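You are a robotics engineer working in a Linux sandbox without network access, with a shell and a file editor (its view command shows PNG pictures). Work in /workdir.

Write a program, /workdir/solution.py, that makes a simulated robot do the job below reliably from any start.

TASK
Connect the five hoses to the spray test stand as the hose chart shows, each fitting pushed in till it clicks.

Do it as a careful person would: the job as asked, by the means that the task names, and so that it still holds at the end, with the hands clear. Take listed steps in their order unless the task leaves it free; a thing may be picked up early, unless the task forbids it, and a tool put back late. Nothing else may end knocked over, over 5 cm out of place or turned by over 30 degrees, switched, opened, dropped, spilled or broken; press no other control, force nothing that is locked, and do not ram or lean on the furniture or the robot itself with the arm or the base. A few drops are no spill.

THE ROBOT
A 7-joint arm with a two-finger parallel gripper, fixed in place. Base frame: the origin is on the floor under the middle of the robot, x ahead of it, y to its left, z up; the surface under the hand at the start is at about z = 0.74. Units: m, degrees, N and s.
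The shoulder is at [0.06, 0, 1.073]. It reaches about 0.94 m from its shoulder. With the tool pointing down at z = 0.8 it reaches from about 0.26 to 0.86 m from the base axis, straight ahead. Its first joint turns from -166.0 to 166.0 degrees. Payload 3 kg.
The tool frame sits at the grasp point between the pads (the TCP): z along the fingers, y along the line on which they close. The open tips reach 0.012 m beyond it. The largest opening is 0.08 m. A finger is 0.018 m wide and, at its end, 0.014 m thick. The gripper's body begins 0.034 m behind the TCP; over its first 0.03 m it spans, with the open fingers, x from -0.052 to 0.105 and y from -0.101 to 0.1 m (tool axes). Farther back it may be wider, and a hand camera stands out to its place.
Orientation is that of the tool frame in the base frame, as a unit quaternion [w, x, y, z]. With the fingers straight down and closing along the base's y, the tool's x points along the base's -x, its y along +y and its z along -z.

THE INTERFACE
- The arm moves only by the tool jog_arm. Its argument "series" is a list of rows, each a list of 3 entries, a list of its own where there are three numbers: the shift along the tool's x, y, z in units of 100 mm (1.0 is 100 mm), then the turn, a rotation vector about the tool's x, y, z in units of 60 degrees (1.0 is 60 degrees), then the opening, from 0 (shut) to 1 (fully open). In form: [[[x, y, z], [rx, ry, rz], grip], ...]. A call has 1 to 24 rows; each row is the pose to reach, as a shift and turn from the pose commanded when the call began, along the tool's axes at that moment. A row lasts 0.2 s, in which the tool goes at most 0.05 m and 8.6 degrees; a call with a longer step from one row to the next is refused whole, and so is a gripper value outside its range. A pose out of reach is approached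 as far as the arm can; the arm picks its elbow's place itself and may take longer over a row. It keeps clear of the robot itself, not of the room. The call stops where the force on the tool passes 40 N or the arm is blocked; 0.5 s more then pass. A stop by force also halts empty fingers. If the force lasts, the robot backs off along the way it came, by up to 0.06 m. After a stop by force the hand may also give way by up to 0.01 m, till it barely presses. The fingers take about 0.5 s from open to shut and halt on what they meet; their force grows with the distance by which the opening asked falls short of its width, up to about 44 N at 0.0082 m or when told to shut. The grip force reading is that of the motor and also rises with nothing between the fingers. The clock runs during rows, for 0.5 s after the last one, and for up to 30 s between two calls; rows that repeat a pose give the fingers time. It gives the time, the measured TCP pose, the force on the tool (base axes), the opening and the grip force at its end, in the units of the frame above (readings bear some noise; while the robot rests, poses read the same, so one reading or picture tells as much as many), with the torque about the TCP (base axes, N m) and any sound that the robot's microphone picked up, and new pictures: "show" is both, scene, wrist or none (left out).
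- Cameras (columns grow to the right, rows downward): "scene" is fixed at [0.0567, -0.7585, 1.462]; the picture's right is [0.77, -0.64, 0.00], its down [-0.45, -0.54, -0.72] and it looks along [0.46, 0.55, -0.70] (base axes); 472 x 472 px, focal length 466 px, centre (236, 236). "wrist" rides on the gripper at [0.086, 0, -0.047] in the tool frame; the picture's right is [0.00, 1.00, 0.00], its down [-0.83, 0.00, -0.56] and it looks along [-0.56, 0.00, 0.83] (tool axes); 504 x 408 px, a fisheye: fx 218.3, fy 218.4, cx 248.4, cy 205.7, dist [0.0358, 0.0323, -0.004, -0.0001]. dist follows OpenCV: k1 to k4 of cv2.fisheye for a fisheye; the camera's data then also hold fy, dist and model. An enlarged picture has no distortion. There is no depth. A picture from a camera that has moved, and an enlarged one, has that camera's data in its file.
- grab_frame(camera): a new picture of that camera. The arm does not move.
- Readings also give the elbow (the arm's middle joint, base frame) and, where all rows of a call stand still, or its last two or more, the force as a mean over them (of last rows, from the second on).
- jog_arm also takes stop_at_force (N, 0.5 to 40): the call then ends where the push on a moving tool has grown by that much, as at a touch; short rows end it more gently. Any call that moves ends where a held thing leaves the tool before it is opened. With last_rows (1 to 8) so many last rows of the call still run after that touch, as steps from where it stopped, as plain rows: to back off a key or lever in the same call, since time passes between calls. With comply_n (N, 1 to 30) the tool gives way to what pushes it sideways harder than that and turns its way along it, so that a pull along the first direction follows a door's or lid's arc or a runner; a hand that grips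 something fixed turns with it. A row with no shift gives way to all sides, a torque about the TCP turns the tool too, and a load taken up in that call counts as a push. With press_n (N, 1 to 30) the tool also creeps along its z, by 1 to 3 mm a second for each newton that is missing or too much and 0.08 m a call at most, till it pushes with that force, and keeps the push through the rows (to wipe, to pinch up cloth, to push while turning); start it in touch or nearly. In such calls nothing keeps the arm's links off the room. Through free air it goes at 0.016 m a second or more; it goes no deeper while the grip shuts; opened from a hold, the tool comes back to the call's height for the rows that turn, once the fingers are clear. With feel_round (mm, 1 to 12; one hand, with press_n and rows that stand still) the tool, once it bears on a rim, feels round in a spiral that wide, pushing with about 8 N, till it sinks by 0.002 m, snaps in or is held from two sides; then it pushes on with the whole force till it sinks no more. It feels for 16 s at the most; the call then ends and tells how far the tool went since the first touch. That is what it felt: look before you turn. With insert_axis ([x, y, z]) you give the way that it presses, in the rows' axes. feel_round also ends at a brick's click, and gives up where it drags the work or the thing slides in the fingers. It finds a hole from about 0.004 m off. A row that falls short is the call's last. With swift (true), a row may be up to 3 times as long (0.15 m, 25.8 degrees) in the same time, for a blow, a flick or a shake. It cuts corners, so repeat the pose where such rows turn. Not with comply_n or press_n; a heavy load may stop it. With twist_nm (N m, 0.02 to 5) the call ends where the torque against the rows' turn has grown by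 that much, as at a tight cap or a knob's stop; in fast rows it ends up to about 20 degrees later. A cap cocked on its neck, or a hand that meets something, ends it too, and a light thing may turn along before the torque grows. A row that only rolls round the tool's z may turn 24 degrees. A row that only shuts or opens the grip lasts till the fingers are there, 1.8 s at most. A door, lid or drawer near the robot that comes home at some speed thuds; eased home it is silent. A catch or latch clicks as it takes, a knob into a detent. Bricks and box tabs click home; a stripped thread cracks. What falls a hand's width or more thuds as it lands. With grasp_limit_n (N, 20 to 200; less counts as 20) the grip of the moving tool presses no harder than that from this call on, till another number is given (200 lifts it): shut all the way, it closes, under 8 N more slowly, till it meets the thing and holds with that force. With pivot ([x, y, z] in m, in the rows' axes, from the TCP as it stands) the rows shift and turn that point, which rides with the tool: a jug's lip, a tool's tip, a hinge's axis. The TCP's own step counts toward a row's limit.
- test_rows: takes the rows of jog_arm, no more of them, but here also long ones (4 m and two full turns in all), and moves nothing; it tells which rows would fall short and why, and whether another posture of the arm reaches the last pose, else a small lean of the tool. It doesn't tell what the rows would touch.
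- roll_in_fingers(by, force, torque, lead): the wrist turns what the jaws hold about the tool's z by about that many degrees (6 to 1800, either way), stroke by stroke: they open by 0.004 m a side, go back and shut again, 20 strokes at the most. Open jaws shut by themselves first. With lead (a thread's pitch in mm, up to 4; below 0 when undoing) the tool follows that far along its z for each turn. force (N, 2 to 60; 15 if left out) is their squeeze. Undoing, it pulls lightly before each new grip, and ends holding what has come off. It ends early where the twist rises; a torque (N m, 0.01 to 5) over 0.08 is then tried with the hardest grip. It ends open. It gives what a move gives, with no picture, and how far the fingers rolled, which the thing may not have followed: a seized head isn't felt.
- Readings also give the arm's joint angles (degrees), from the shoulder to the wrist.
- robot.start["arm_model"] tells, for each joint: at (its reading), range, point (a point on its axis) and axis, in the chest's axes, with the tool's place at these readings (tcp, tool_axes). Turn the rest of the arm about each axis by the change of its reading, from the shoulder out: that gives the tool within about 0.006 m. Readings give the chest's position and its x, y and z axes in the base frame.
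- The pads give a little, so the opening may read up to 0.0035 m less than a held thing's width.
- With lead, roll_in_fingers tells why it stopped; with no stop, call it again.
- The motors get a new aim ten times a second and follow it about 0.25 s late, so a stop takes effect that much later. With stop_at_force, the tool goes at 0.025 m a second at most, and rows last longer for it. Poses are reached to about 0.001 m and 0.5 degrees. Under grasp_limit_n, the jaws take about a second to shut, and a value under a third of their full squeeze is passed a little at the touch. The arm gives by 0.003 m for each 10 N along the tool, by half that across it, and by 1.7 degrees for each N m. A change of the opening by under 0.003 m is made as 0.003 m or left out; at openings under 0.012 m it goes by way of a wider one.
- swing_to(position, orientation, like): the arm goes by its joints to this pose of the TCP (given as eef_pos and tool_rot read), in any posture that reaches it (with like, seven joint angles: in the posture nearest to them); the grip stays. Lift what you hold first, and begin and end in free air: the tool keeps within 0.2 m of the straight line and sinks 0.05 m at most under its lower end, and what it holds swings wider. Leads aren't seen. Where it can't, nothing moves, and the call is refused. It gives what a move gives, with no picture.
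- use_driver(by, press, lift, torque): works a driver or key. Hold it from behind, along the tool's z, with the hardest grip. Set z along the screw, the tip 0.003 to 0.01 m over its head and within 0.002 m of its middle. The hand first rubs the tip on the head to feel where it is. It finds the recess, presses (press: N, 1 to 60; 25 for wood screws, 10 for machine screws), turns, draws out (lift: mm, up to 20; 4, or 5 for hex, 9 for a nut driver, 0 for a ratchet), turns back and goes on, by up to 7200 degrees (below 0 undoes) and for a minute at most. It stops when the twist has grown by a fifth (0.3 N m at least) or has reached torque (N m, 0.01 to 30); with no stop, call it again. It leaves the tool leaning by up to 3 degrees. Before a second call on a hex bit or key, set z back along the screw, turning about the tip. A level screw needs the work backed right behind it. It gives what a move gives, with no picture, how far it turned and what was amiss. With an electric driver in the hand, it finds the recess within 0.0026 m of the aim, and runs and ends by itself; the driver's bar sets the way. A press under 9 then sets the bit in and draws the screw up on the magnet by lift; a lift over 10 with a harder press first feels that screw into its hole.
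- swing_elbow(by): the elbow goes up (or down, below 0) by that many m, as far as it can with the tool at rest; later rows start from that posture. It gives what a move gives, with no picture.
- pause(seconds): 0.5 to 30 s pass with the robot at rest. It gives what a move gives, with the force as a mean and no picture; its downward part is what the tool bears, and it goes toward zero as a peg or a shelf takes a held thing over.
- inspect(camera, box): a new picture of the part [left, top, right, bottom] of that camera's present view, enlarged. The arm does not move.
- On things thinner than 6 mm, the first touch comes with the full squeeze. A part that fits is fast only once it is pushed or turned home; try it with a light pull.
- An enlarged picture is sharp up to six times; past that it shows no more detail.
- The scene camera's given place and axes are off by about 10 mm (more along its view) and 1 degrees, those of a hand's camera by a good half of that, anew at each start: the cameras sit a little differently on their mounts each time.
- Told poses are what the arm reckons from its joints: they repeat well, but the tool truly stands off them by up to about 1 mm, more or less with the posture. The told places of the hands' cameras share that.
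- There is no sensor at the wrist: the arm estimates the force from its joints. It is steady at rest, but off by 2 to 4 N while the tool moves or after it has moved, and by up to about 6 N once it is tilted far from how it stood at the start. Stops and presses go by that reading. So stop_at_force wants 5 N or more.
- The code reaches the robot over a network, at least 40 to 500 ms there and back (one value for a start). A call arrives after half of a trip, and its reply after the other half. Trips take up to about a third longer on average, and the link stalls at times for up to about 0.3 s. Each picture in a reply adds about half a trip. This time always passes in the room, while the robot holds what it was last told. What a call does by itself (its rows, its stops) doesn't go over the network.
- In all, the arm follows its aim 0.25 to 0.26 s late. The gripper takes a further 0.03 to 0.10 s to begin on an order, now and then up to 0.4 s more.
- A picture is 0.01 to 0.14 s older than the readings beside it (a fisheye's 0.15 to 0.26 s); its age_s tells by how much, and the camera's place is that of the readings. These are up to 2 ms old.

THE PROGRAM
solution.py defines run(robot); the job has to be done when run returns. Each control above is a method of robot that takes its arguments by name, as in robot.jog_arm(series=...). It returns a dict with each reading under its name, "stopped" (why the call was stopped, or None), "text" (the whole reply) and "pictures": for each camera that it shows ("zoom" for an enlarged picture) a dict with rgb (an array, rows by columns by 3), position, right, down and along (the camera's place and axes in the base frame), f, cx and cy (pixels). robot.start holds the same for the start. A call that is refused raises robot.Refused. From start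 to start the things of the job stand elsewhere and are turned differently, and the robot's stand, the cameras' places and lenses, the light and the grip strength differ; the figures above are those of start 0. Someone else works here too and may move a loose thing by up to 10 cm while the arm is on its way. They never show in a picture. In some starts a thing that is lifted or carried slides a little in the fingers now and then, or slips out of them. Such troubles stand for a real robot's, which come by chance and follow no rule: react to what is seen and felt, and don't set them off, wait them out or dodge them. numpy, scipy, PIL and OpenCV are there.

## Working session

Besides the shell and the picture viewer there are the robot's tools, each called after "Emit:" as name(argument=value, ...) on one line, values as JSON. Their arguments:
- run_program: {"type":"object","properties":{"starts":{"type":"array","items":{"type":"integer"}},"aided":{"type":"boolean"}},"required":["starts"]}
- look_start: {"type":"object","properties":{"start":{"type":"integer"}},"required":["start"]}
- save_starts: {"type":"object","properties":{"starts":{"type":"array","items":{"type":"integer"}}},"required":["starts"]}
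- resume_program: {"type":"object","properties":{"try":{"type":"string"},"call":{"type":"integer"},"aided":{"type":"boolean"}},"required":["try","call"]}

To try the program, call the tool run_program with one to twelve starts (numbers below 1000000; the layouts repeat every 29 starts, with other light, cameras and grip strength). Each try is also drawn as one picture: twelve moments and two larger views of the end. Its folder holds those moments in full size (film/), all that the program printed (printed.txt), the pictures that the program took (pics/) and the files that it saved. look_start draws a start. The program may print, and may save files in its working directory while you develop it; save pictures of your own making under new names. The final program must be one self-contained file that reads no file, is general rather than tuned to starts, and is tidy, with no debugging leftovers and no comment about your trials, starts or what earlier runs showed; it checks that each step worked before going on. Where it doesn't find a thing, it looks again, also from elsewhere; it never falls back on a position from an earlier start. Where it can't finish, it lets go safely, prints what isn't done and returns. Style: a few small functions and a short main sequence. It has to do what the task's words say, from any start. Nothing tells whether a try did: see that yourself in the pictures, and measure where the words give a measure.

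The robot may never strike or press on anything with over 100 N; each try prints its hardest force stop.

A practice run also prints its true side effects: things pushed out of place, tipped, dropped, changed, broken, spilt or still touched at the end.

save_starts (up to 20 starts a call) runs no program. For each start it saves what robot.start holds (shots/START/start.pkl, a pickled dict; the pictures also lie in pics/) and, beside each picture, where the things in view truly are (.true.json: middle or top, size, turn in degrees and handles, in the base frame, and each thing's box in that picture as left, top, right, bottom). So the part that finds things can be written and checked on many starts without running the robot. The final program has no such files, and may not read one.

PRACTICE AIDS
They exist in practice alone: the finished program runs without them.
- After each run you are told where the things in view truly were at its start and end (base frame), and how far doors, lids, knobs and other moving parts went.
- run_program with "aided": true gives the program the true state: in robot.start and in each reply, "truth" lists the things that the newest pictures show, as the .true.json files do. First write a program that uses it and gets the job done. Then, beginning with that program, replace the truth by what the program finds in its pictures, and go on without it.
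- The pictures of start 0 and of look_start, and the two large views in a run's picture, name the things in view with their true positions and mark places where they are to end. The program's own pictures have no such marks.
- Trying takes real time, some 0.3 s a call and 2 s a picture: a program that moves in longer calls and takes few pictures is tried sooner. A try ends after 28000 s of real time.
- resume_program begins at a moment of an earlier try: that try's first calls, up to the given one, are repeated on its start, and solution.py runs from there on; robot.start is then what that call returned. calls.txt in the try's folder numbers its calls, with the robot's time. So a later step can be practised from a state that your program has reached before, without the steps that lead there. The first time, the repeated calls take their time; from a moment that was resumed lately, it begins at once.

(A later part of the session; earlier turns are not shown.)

Emit:
run_program(starts=[222,223,224,225,226,227,228,229,230,231])

```text
start 222: the program ran to its end; ended at 746 s after 437 calls; force stops 0; side effects: none; picture: runs/040_start222/film.png
truly, at the start (base frame, m): green hose middle [-0.02, 0.631, 0.744]; green hose fitting middle [-0.15, 0.641, 0.748], turned -52.0 degrees; green hose fitting middle [0.111, 0.622, 0.748], turned -34.0 degrees; blue hose middle [0.194, 0.634, 0.743]; blue hose fitting middle [-0.008, 0.577, 0.748], turned -65.0 degrees; blue hose fitting middle [0.395, 0.698, 0.748], turned -65.0 degrees; red hose middle [0.415, 0.652, 0.746]; red hose fitting middle [0.256, 0.711, 0.748], turned -27.0 degrees; red hose fitting middle [0.581, 0.614, 0.748], turned -87.0 degrees; yellow hose middle [0.071, 0.529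, 0.745]; yellow hose fitting middle [-0.158, 0.586, 0.748], turned -104.0 degrees; yellow hose fitting middle [0.301, 0.482, 0.748], turned -4.0 degrees; yellow hose middle [0.339, 0.48, 0.743]; yellow hose fitting middle [0.155, 0.38, 0.748], turned -23.0 degrees; yellow hose fitting middle [0.566, 0.469, 0.748], turned -99.0 degrees
truly, at the end (base frame, m): green hose middle [0.005, 0.652, 0.772]; green hose fitting middle [-0.04, 0.72, 0.776], turned -180.0 degrees; green hose fitting middle [0.05, 0.72, 0.776], turned -180.0 degrees; blue hose middle [0.225, 0.627, 0.76]; blue hose fitting middle [0.1, 0.72, 0.776], turned 2.0 degrees; blue hose fitting middle [0.35, 0.72, 0.776], turned -3.0 degrees; red hose middle [0.308, 0.64, 0.763]; red hose fitting middle [0.4, 0.721, 0.776], turned 177.0 degrees; red hose fitting middle [0.22, 0.721, 0.776], turned -180.0 degrees; yellow hose middle [0.384, 0.609, 0.755]; yellow hose fitting middle [0.5, 0.721, 0.776], turned 116.0 degrees; yellow hose fitting middle [0.27, 0.721, 0.776], turned -179.0 degrees; yellow hose middle [0.019, 0.623, 0.756]; yellow hose fitting middle [-0.13, 0.72, 0.776], turned -7.0 degrees; yellow hose fitting middle [0.17, 0.72, 0.776], turned 179.0 degrees
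All five hoses are connected.

start 223: the program ran to its end; ended at 920 s after 564 calls; force stops 0; side effects: none; picture: runs/040_start223/film.png
truly, at the start (base frame, m): green hose middle [0.057, 0.552, 0.744]; green hose fitting middle [-0.072, 0.567, 0.748], turned -64.0 degrees; green hose fitting middle [0.187, 0.536, 0.748], turned -65.0 degrees; blue hose middle [0.334, 0.514, 0.743]; blue hose fitting middle [0.123, 0.513, 0.748], turned -80.0 degrees; blue hose fitting middle [0.544, 0.516, 0.748], turned -81.0 degrees; red hose middle [0.409, 0.597, 0.743]; red hose fitting middle [0.238, 0.597, 0.748], turned -76.0 degrees; red hose fitting middle [0.579, 0.597, 0.748], turned -74.0 degrees; yellow hose middle [0.38, 0.558, 0.743]; yellow hose fitting middle [0.148, 0.599, 0.748], turned -95.0 degrees; yellow hose fitting middle [0.612, 0.516, 0.748], turned -94.0 degrees; yellow hose middle [0.428, 0.417, 0.743]; yellow hose fitting middle [0.195, 0.384, 0.748], turned -77.0 degrees; yellow hose fitting middle [0.661, 0.45, 0.748], turned -76.0 degrees
truly, at the end (base frame, m): green hose middle [0.103, 0.551, 0.768]; green hose fitting middle [0.15, 0.62, 0.776], turned -69.0 degrees; green hose fitting middle [0.06, 0.62, 0.776], turned 176.0 degrees; blue hose middle [0.326, 0.528, 0.76]; blue hose fitting middle [0.45, 0.62, 0.776], turned -76.0 degrees; blue hose fitting middle [0.2, 0.62, 0.776], turned -177.0 degrees; red hose middle [0.408, 0.539, 0.763]; red hose fitting middle [0.5, 0.62, 0.776], turned 178.0 degrees; red hose fitting middle [0.32, 0.62, 0.776], turned 180.0 degrees; yellow hose middle [0.484, 0.509, 0.755]; yellow hose fitting middle [0.6, 0.62, 0.776], turned 178.0 degrees; yellow hose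 fitting middle [0.37, 0.62, 0.776], turned 179.0 degrees; yellow hose middle [0.118, 0.522, 0.757]; yellow hose fitting middle [0.27, 0.62, 0.776], turned -158.0 degrees; yellow hose fitting middle [-0.03, 0.62, 0.776], turned 178.0 degrees
Setback: something lies under the fingers
Setback: something lies under the fingers
Setback: something lies under the fingers
All five hoses are connected.

start 224: the program ran to its end; ended at 950 s after 503 calls; force stops 0; side effects: none; picture: runs/040_start224/film.png
truly, at the start (base frame, m): green hose middle [0.486, -0.154, 0.744]; green hose fitting middle [0.47, -0.024, 0.748], turned -135.0 degrees; green hose fitting middle [0.502, -0.283, 0.748], turned -124.0 degrees; blue hose middle [0.452, -0.409, 0.743]; blue hose fitting middle [0.451, -0.199, 0.748], turned -170.0 degrees; blue hose fitting middle [0.454, -0.62, 0.748], turned -171.0 degrees; red hose middle [0.526, -0.576, 0.743]; red hose fitting middle [0.507, -0.407, 0.748], turned -161.0 degrees; red hose fitting middle [0.541, -0.746, 0.748], turned -162.0 degrees; yellow hose middle [0.528, -0.309, 0.743]; yellow hose fitting middle [0.513, -0.074, 0.748], turned -171.0 degrees; yellow hose fitting middle [0.534, -0.543, 0.748], turned -175.0 degrees; yellow hose middle [0.389, -0.468, 0.743]; yellow hose fitting middle [0.347, -0.236, 0.748], turned -164.0 degrees; yellow hose fitting middle [0.432, -0.7, 0.748], turned -164.0 degrees
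truly, at the end (base frame, m): green hose middle [0.501, -0.153, 0.767]; green hose fitting middle [0.57, -0.2, 0.776], turned -48.0 degrees; green hose fitting middle [0.57, -0.11, 0.776], turned 89.0 degrees; blue hose middle [0.478, -0.376, 0.759]; blue hose fitting middle [0.57, -0.25, 0.776], turned -89.0 degrees; blue hose fitting middle [0.57, -0.5, 0.776], turned -145.0 degrees; red hose middle [0.49, -0.458, 0.762]; red hose fitting middle [0.57, -0.55, 0.776], turned 14.0 degrees; red hose fitting middle [0.57, -0.37, 0.776], turned 90.0 degrees; yellow hose middle [0.459, -0.533, 0.754]; yellow hose fitting middle [0.57, -0.42, 0.776], turned -83.0 degrees; yellow hose fitting middle [0.57, -0.65, 0.776], turned 94.0 degrees; yellow hose middle [0.472, -0.168, 0.756]; yellow hose fitting middle [0.57, -0.32, 0.776], turned 3.0 degrees; yellow hose fitting middle [0.57, -0.02, 0.776], turned 87.0 degrees
All five hoses are connected.

start 225: the program ran to its end; ended at 799 s after 466 calls; force stops 0; side effects: none; picture: runs/040_start225/film.png
truly, at the start (base frame, m): green hose middle [0.52, -0.096, 0.744]; green hose fitting middle [0.508, 0.034, 0.748], turned -119.0 degrees; green hose fitting middle [0.531, -0.226, 0.748], turned -118.0 degrees; blue hose middle [0.528, -0.335, 0.743]; blue hose fitting middle [0.484, -0.13, 0.748], turned -154.0 degrees; blue hose fitting middle [0.544, -0.545, 0.748], turned -174.0 degrees; red hose middle [0.525, -0.545, 0.746]; red hose fitting middle [0.548, -0.376, 0.749], turned -163.0 degrees; red hose fitting middle [0.495, -0.713, 0.748], turned -9.0 degrees; yellow hose middle [0.394, -0.252, 0.743]; yellow hose fitting middle [0.391, -0.017, 0.748], turned -174.0 degrees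; yellow hose fitting middle [0.398, -0.488, 0.748], turned -173.0 degrees; yellow hose middle [0.349, -0.398, 0.743]; yellow hose fitting middle [0.36, -0.163, 0.748], turned -177.0 degrees; yellow hose fitting middle [0.338, -0.633, 0.748], turned -177.0 degrees
truly, at the end (base frame, m): green hose middle [0.501, -0.153, 0.767]; green hose fitting middle [0.57, -0.11, 0.776], turned -94.0 degrees; green hose fitting middle [0.57, -0.2, 0.776], turned 104.0 degrees; blue hose middle [0.477, -0.375, 0.76]; blue hose fitting middle [0.57, -0.5, 0.776], turned 104.0 degrees; blue hose fitting middle [0.57, -0.25, 0.776], turned 95.0 degrees; red hose middle [0.49, -0.458, 0.763]; red hose fitting middle [0.57, -0.37, 0.776], turned -90.0 degrees; red hose fitting middle [0.57, -0.55, 0.776], turned 92.0 degrees; yellow hose middle [0.459, -0.533, 0.755]; yellow hose fitting middle [0.57, -0.42, 0.776], turned -78.0 degrees; yellow hose fitting middle [0.569, -0.65, 0.776], turned 93.0 degrees; yellow hose middle [0.472, -0.168, 0.757]; yellow hose fitting middle [0.57, -0.02, 0.776], turned -97.0 degrees; yellow hose fitting middle [0.569, -0.32, 0.776], turned -107.0 degrees
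All five hoses are connected.

start 226: the program ran to its end; ended at 757 s after 478 calls; force stops 0; side effects: none; picture: runs/040_start226/film.png
truly, at the start (base frame, m): green hose middle [0.05, 0.601, 0.744]; green hose fitting middle [-0.08, 0.605, 0.748], turned -58.0 degrees; green hose fitting middle [0.181, 0.598, 0.748], turned -59.0 degrees; blue hose middle [0.268, 0.553, 0.743]; blue hose fitting middle [0.058, 0.564, 0.748], turned -84.0 degrees; blue hose fitting middle [0.479, 0.542, 0.748], turned -84.0 degrees; red hose middle [0.424, 0.613, 0.743]; red hose fitting middle [0.255, 0.639, 0.748], turned -85.0 degrees; red hose fitting middle [0.592, 0.586, 0.748], turned -83.0 degrees; yellow hose middle [0.231, 0.514, 0.743]; yellow hose fitting middle [-0.004, 0.529, 0.748], turned -88.0 degrees; yellow hose fitting middle [0.467, 0.499, 0.748], turned -88.0 degrees; yellow hose middle [0.416, 0.481, 0.743]; yellow hose fitting middle [0.18, 0.481, 0.748], turned -85.0 degrees; yellow hose fitting middle [0.651, 0.481, 0.748], turned -84.0 degrees
truly, at the end (base frame, m): green hose middle [0.103, 0.601, 0.767]; green hose fitting middle [0.06, 0.67, 0.776], turned -2.0 degrees; green hose fitting middle [0.15, 0.671, 0.776], turned -178.0 degrees; blue hose middle [0.325, 0.578, 0.76]; blue hose fitting middle [0.45, 0.671, 0.776], turned 180.0 degrees; blue hose fitting middle [0.2, 0.671, 0.776], turned -179.0 degrees; red hose middle [0.408, 0.589, 0.763]; red hose fitting middle [0.32, 0.67, 0.776], turned 1.0 degrees; red hose fitting middle [0.5, 0.671, 0.776], turned -53.0 degrees; yellow hose middle [0.483, 0.56, 0.755]; yellow hose fitting middle [0.37, 0.671, 0.776], turned 10.0 degrees; yellow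 hose fitting middle [0.6, 0.671, 0.776], turned -178.0 degrees; yellow hose middle [0.118, 0.572, 0.757]; yellow hose fitting middle [0.27, 0.671, 0.776], turned 167.0 degrees; yellow hose fitting middle [-0.03, 0.67, 0.776], turned 177.0 degrees
All five hoses are connected.

start 227: the program ran to its end; ended at 952 s after 595 calls; force stops 0; side effects: none; picture: runs/040_start227/film.png
truly, at the start (base frame, m): green hose middle [0.518, -0.055, 0.744]; green hose fitting middle [0.549, 0.072, 0.748], turned -161.0 degrees; green hose fitting middle [0.486, -0.182, 0.748], turned -162.0 degrees; blue hose middle [0.455, -0.321, 0.743]; blue hose fitting middle [0.449, -0.111, 0.748], turned -169.0 degrees; blue hose fitting middle [0.46, -0.532, 0.748], turned -170.0 degrees; red hose middle [0.506, -0.5, 0.743]; red hose fitting middle [0.467, -0.334, 0.748], turned -153.0 degrees; red hose fitting middle [0.544, -0.667, 0.748], turned -151.0 degrees; yellow hose middle [0.367, -0.351, 0.743]; yellow hose fitting middle [0.317, -0.121, 0.748], turned -163.0 degrees; yellow hose fitting middle [0.417, -0.581, 0.748], turned -162.0 degrees; yellow hose middle [0.423, -0.235, 0.743]; yellow hose fitting middle [0.425, 0.0, 0.748], turned -175.0 degrees; yellow hose fitting middle [0.421, -0.471, 0.748], turned -175.0 degrees
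truly, at the end (base frame, m): green hose middle [0.5, -0.103, 0.766]; green hose fitting middle [0.57, -0.06, 0.776], turned -90.0 degrees; green hose fitting middle [0.57, -0.15, 0.776], turned -102.0 degrees; blue hose middle [0.478, -0.326, 0.759]; blue hose fitting middle [0.57, -0.45, 0.776], turned -63.0 degrees; blue hose fitting middle [0.57, -0.2, 0.776], turned 87.0 degrees; red hose middle [0.489, -0.409, 0.762]; red hose fitting middle [0.57, -0.32, 0.776], turned -90.0 degrees; red hose fitting middle [0.57, -0.5, 0.776], turned -102.0 degrees; yellow hose middle [0.472, -0.118, 0.756]; yellow hose fitting middle [0.57, 0.03, 0.776], turned -95.0 degrees; yellow hose fitting middle [0.57, -0.27, 0.776], turned 173.0 degrees; yellow hose middle [0.459, -0.482, 0.754]; yellow hose fitting middle [0.57, -0.37, 0.776], turned -87.0 degrees; yellow hose fitting middle [0.57, -0.6, 0.776], turned 157.0 degrees
Setback: a pose is out of reach
Setback: the fitting did not click
All five hoses are connected.

start 228: the program ran to its end; ended at 832 s after 481 calls; force stops 0; side effects: none; picture: runs/040_start228/film.png
truly, at the start (base frame, m): green hose middle [0.037, 0.636, 0.746]; green hose fitting middle [-0.09, 0.658, 0.748], turned -55.0 degrees; green hose fitting middle [0.15, 0.576, 0.748], turned -41.0 degrees; blue hose middle [0.28, 0.547, 0.743]; blue hose fitting middle [0.072, 0.541, 0.748], turned -86.0 degrees; blue hose fitting middle [0.477, 0.608, 0.748], turned -52.0 degrees; red hose middle [0.407, 0.619, 0.743]; red hose fitting middle [0.237, 0.612, 0.748], turned -75.0 degrees; red hose fitting middle [0.577, 0.626, 0.748], turned -73.0 degrees; yellow hose middle [0.067, 0.633, 0.743]; yellow hose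 fitting middle [-0.167, 0.637, 0.748], turned -87.0 degrees; yellow hose fitting middle [0.3, 0.63, 0.748], turned -85.0 degrees; yellow hose middle [0.415, 0.496, 0.743]; yellow hose fitting middle [0.186, 0.441, 0.748], turned -73.0 degrees; yellow hose fitting middle [0.642, 0.558, 0.748], turned -70.0 degrees
truly, at the end (base frame, m): green hose middle [0.053, 0.601, 0.766]; green hose fitting middle [0.1, 0.67, 0.776], turned 43.0 degrees; green hose fitting middle [0.01, 0.67, 0.776], turned 179.0 degrees; blue hose middle [0.275, 0.578, 0.76]; blue hose fitting middle [0.4, 0.67, 0.776], turned 98.0 degrees; blue hose fitting middle [0.15, 0.67, 0.776], turned -179.0 degrees; red hose middle [0.359, 0.59, 0.763]; red hose fitting middle [0.27, 0.671, 0.776], turned 179.0 degrees; red hose fitting middle [0.45, 0.671, 0.776], turned -180.0 degrees; yellow hose middle [0.434, 0.559, 0.754]; yellow hose fitting middle [0.55, 0.67, 0.776], turned 3.0 degrees; yellow hose fitting middle [0.32, 0.67, 0.776], turned 179.0 degrees; yellow hose middle [0.068, 0.572, 0.757]; yellow hose fitting middle [0.22, 0.67, 0.776], turned -153.0 degrees; yellow hose fitting middle [-0.08, 0.67, 0.776], turned -178.0 degrees
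All five hoses are connected.

start 229: the program ran to its end; ended at 821 s after 490 calls; force stops 0; side effects: none; picture: runs/040_start229/film.png
truly, at the start (base frame, m): green hose middle [0.021, 0.62, 0.744]; green hose fitting middle [-0.11, 0.617, 0.748], turned -55.0 degrees; green hose fitting middle [0.151, 0.624, 0.748], turned -57.0 degrees; blue hose middle [0.374, 0.542, 0.743]; blue hose fitting middle [0.164, 0.537, 0.748], turned -80.0 degrees; blue hose fitting middle [0.585, 0.546, 0.748], turned -80.0 degrees; red hose middle [0.493, 0.632, 0.743]; red hose fitting middle [0.324, 0.654, 0.748], turned -83.0 degrees; red hose fitting middle [0.662, 0.61, 0.748], turned -82.0 degrees; yellow hose middle [0.197, 0.518, 0.743]; yellow hose fitting middle [-0.037, 0.547, 0.748], turned -93.0 degrees; yellow hose fitting middle [0.431, 0.499, 0.748], turned -85.0 degrees; yellow hose middle [0.406, 0.477, 0.743]; yellow hose fitting middle [0.171, 0.471, 0.748], turned -88.0 degrees; yellow hose fitting middle [0.642, 0.484, 0.748], turned -86.0 degrees
truly, at the end (base frame, m): green hose middle [0.052, 0.601, 0.767]; green hose fitting middle [0.1, 0.67, 0.776], turned 56.0 degrees; green hose fitting middle [0.01, 0.67, 0.776], turned 178.0 degrees; blue hose middle [0.276, 0.577, 0.76]; blue hose fitting middle [0.15, 0.67, 0.776], turned 1.0 degrees; blue hose fitting middle [0.4, 0.67, 0.776], turned 158.0 degrees; red hose middle [0.358, 0.59, 0.763]; red hose fitting middle [0.45, 0.671, 0.776], turned 50.0 degrees; red hose fitting middle [0.27, 0.67, 0.776], turned -179.0 degrees; yellow hose middle [0.433, 0.559, 0.755]; yellow hose fitting middle [0.32, 0.67, 0.776], turned 0.0 degrees; yellow hose fitting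 middle [0.55, 0.67, 0.776], turned -107.0 degrees; yellow hose middle [0.069, 0.572, 0.757]; yellow hose fitting middle [0.22, 0.67, 0.776], turned -95.0 degrees; yellow hose fitting middle [-0.08, 0.67, 0.776], turned 169.0 degrees
All five hoses are connected.

start 230: the program ran to its end; ended at 879 s after 490 calls; force stops 0; side effects: none; picture: runs/040_start230/film.png
truly, at the start (base frame, m): green hose middle [0.512, -0.215, 0.744]; green hose fitting middle [0.517, -0.085, 0.748], turned -149.0 degrees; green hose fitting middle [0.508, -0.346, 0.748], turned -150.0 degrees; blue hose middle [0.444, -0.476, 0.743]; blue hose fitting middle [0.443, -0.266, 0.748], turned -170.0 degrees; blue hose fitting middle [0.454, -0.687, 0.748], turned -167.0 degrees; red hose middle [0.44, -0.588, 0.746]; red hose fitting middle [0.481, -0.423, 0.748], turned 178.0 degrees; red hose fitting middle [0.417, -0.756, 0.748], turned -172.0 degrees; yellow hose middle [0.408, -0.4, 0.743]; yellow hose fitting middle [0.407, -0.165, 0.748], turned -175.0 degrees; yellow hose fitting middle [0.409, -0.636, 0.748], turned -174.0 degrees; yellow hose middle [0.321, -0.478, 0.743]; yellow hose fitting middle [0.271, -0.248, 0.748], turned -162.0 degrees; yellow hose fitting middle [0.372, -0.708, 0.748], turned -162.0 degrees
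truly, at the end (base frame, m): green hose middle [0.501, -0.203, 0.766]; green hose fitting middle [0.57, -0.16, 0.776], turned -93.0 degrees; green hose fitting middle [0.57, -0.25, 0.776], turned 123.0 degrees; blue hose middle [0.478, -0.426, 0.759]; blue hose fitting middle [0.57, -0.55, 0.776], turned 26.0 degrees; blue hose fitting middle [0.57, -0.3, 0.776], turned 93.0 degrees; red hose middle [0.489, -0.509, 0.763]; red hose fitting middle [0.57, -0.6, 0.776], turned 89.0 degrees; red hose fitting middle [0.57, -0.42, 0.776], turned 90.0 degrees; yellow hose middle [0.46, -0.584, 0.754]; yellow hose fitting middle [0.57, -0.47, 0.776], turned 89.0 degrees; yellow hose fitting middle [0.57, -0.7, 0.776], turned 91.0 degrees; yellow hose middle [0.472, -0.218, 0.756]; yellow hose fitting middle [0.57, -0.37, 0.776], turned 41.0 degrees; yellow hose fitting middle [0.57, -0.07, 0.776], turned 99.0 degrees
All five hoses are connected.

start 231: the program ran to its end; ended at 801 s after 481 calls; force stops 0; side effects: none; picture: runs/040_start231/film.png
truly, at the start (base frame, m): green hose middle [-0.011, 0.598, 0.744]; green hose fitting middle [-0.138, 0.566, 0.748], turned -42.0 degrees; green hose fitting middle [0.115, 0.631, 0.748], turned -44.0 degrees; blue hose middle [0.257, 0.581, 0.743]; blue hose fitting middle [0.048, 0.604, 0.748], turned -87.0 degrees; blue hose fitting middle [0.466, 0.559, 0.748], turned -87.0 degrees; red hose middle [0.442, 0.59, 0.743]; red hose fitting middle [0.274, 0.621, 0.748], turned -87.0 degrees; red hose fitting middle [0.609, 0.558, 0.748], turned -85.0 degrees; yellow hose middle [0.188, 0.527, 0.743]; yellow hose fitting middle [-0.048, 0.531, 0.748], turned -86.0 degrees; yellow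 hose fitting middle [0.423, 0.523, 0.748], turned -85.0 degrees; yellow hose middle [0.267, 0.444, 0.743]; yellow hose fitting middle [0.032, 0.455, 0.748], turned -88.0 degrees; yellow hose fitting middle [0.502, 0.432, 0.748], turned -87.0 degrees
truly, at the end (base frame, m): green hose middle [0.053, 0.601, 0.767]; green hose fitting middle [0.01, 0.67, 0.776], turned 1.0 degrees; green hose fitting middle [0.1, 0.67, 0.776], turned 166.0 degrees; blue hose middle [0.275, 0.577, 0.76]; blue hose fitting middle [0.15, 0.67, 0.776], turned 0.0 degrees; blue hose fitting middle [0.4, 0.67, 0.776], turned -132.0 degrees; red hose middle [0.358, 0.589, 0.763]; red hose fitting middle [0.27, 0.67, 0.776], turned 3.0 degrees; red hose fitting middle [0.45, 0.67, 0.776], turned -103.0 degrees; yellow hose middle [0.433, 0.559, 0.754]; yellow hose fitting middle [0.32, 0.67, 0.776], turned 2.0 degrees; yellow hose fitting middle [0.55, 0.67, 0.776], turned -55.0 degrees; yellow hose middle [0.069, 0.573, 0.757]; yellow hose fitting middle [-0.08, 0.67, 0.776], turned -3.0 degrees; yellow hose fitting middle [0.22, 0.67, 0.776], turned -165.0 degrees
All five hoses are connected.
```

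```bash
cd /workdir; grep -H "Setback\|Not conn" runs/03[89]_start*/printed.txt runs/040_start*/printed.txt | cut -c6- ; grep -l "All five" runs/03[89]_start*/printed.txt runs/040_start*/printed.txt | wc -l; md5sum solution.py; grep -n "^CHART\|^PORT_NAMES" -A1 solution.py | head; python - <<'E'
import cv2,glob,json,numpy as np
ims=[]
for d in sorted(glob.glob('/workdir/runs/040_start*')):
    im=cv2.imread(d+'/pics/000_scene.png')
    if im is None: continue
    ims.append(cv2.resize(im[:300,172:472],(300,300),interpolation=cv2.INTER_CUBIC))
ims+=[ims[0]*0]*(-len(ims)%5)
cv2.imwrite('/workdir/tmp/charts.png',np.vstack([np.hstack(ims[i:i+5]) for i in range(0,len(ims),5)]))
E
```

```text
038_start209/printed.txt:Setback: a pose is out of reach
038_start210/printed.txt:Setback: a pose is out of reach
039_start214/printed.txt:Setback: the fitting did not click
039_start221/printed.txt:Setback: the fitting did not click
040_start223/printed.txt:Setback: something lies under the fingers
040_start223/printed.txt:Setback: something lies under the fingers
040_start223/printed.txt:Setback: something lies under the fingers
040_start227/printed.txt:Setback: a pose is out of reach
040_start227/printed.txt:Setback: the fitting did not click
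29
bc01184d6a2c0de0da81c7a4eae1bceb  solution.py
20:PORT_NAMES = ["LEFT IN", "TANK OUT", "FILTER IN", "FILTER OUT", "METER L", "METER IN", "METER R",
21-              "PUMP IN", "PUMP OUT", "RIGHT IN"]
--
48:CHART = [("yellow", 6, 9), ("red", 5, 8), ("blue", 3, 7), ("green", 1, 2), ("yellow", 0, 4)]
49-HOSE_LENGTH = {"green": 0.216, "blue": 0.376, "red": 0.296, "yellow": 0.427}
```

View /workdir/tmp/charts.png

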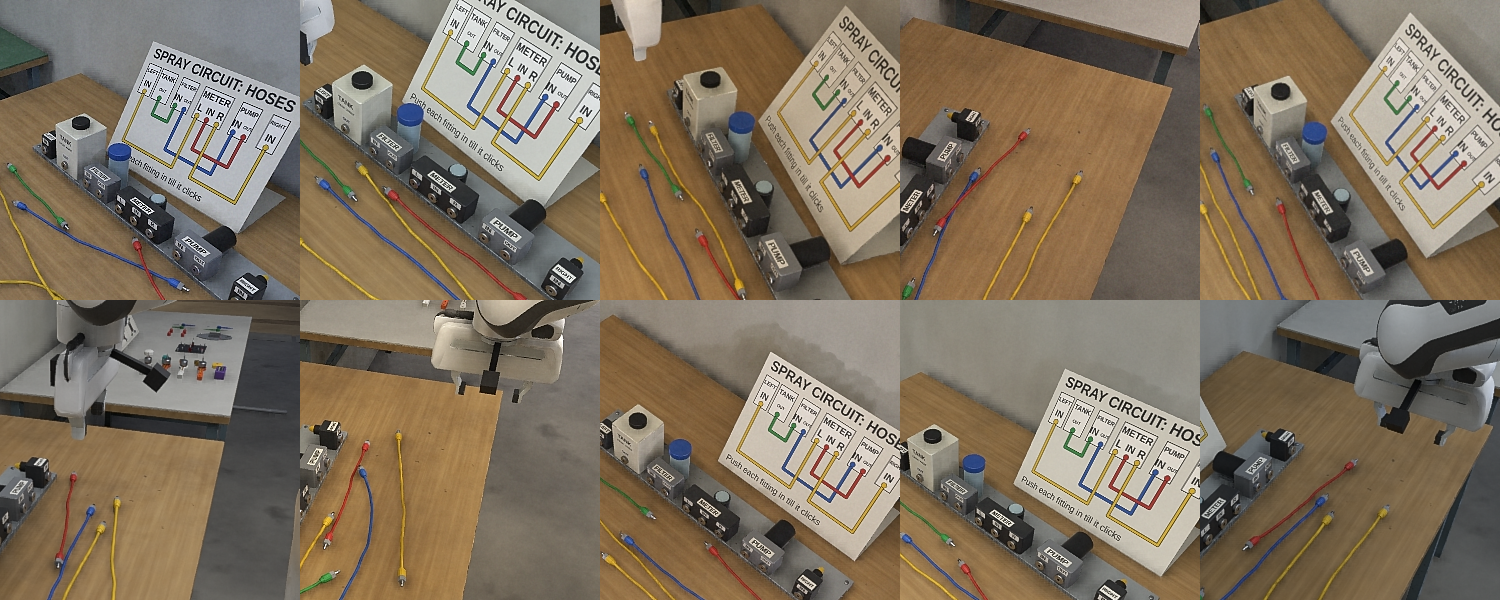

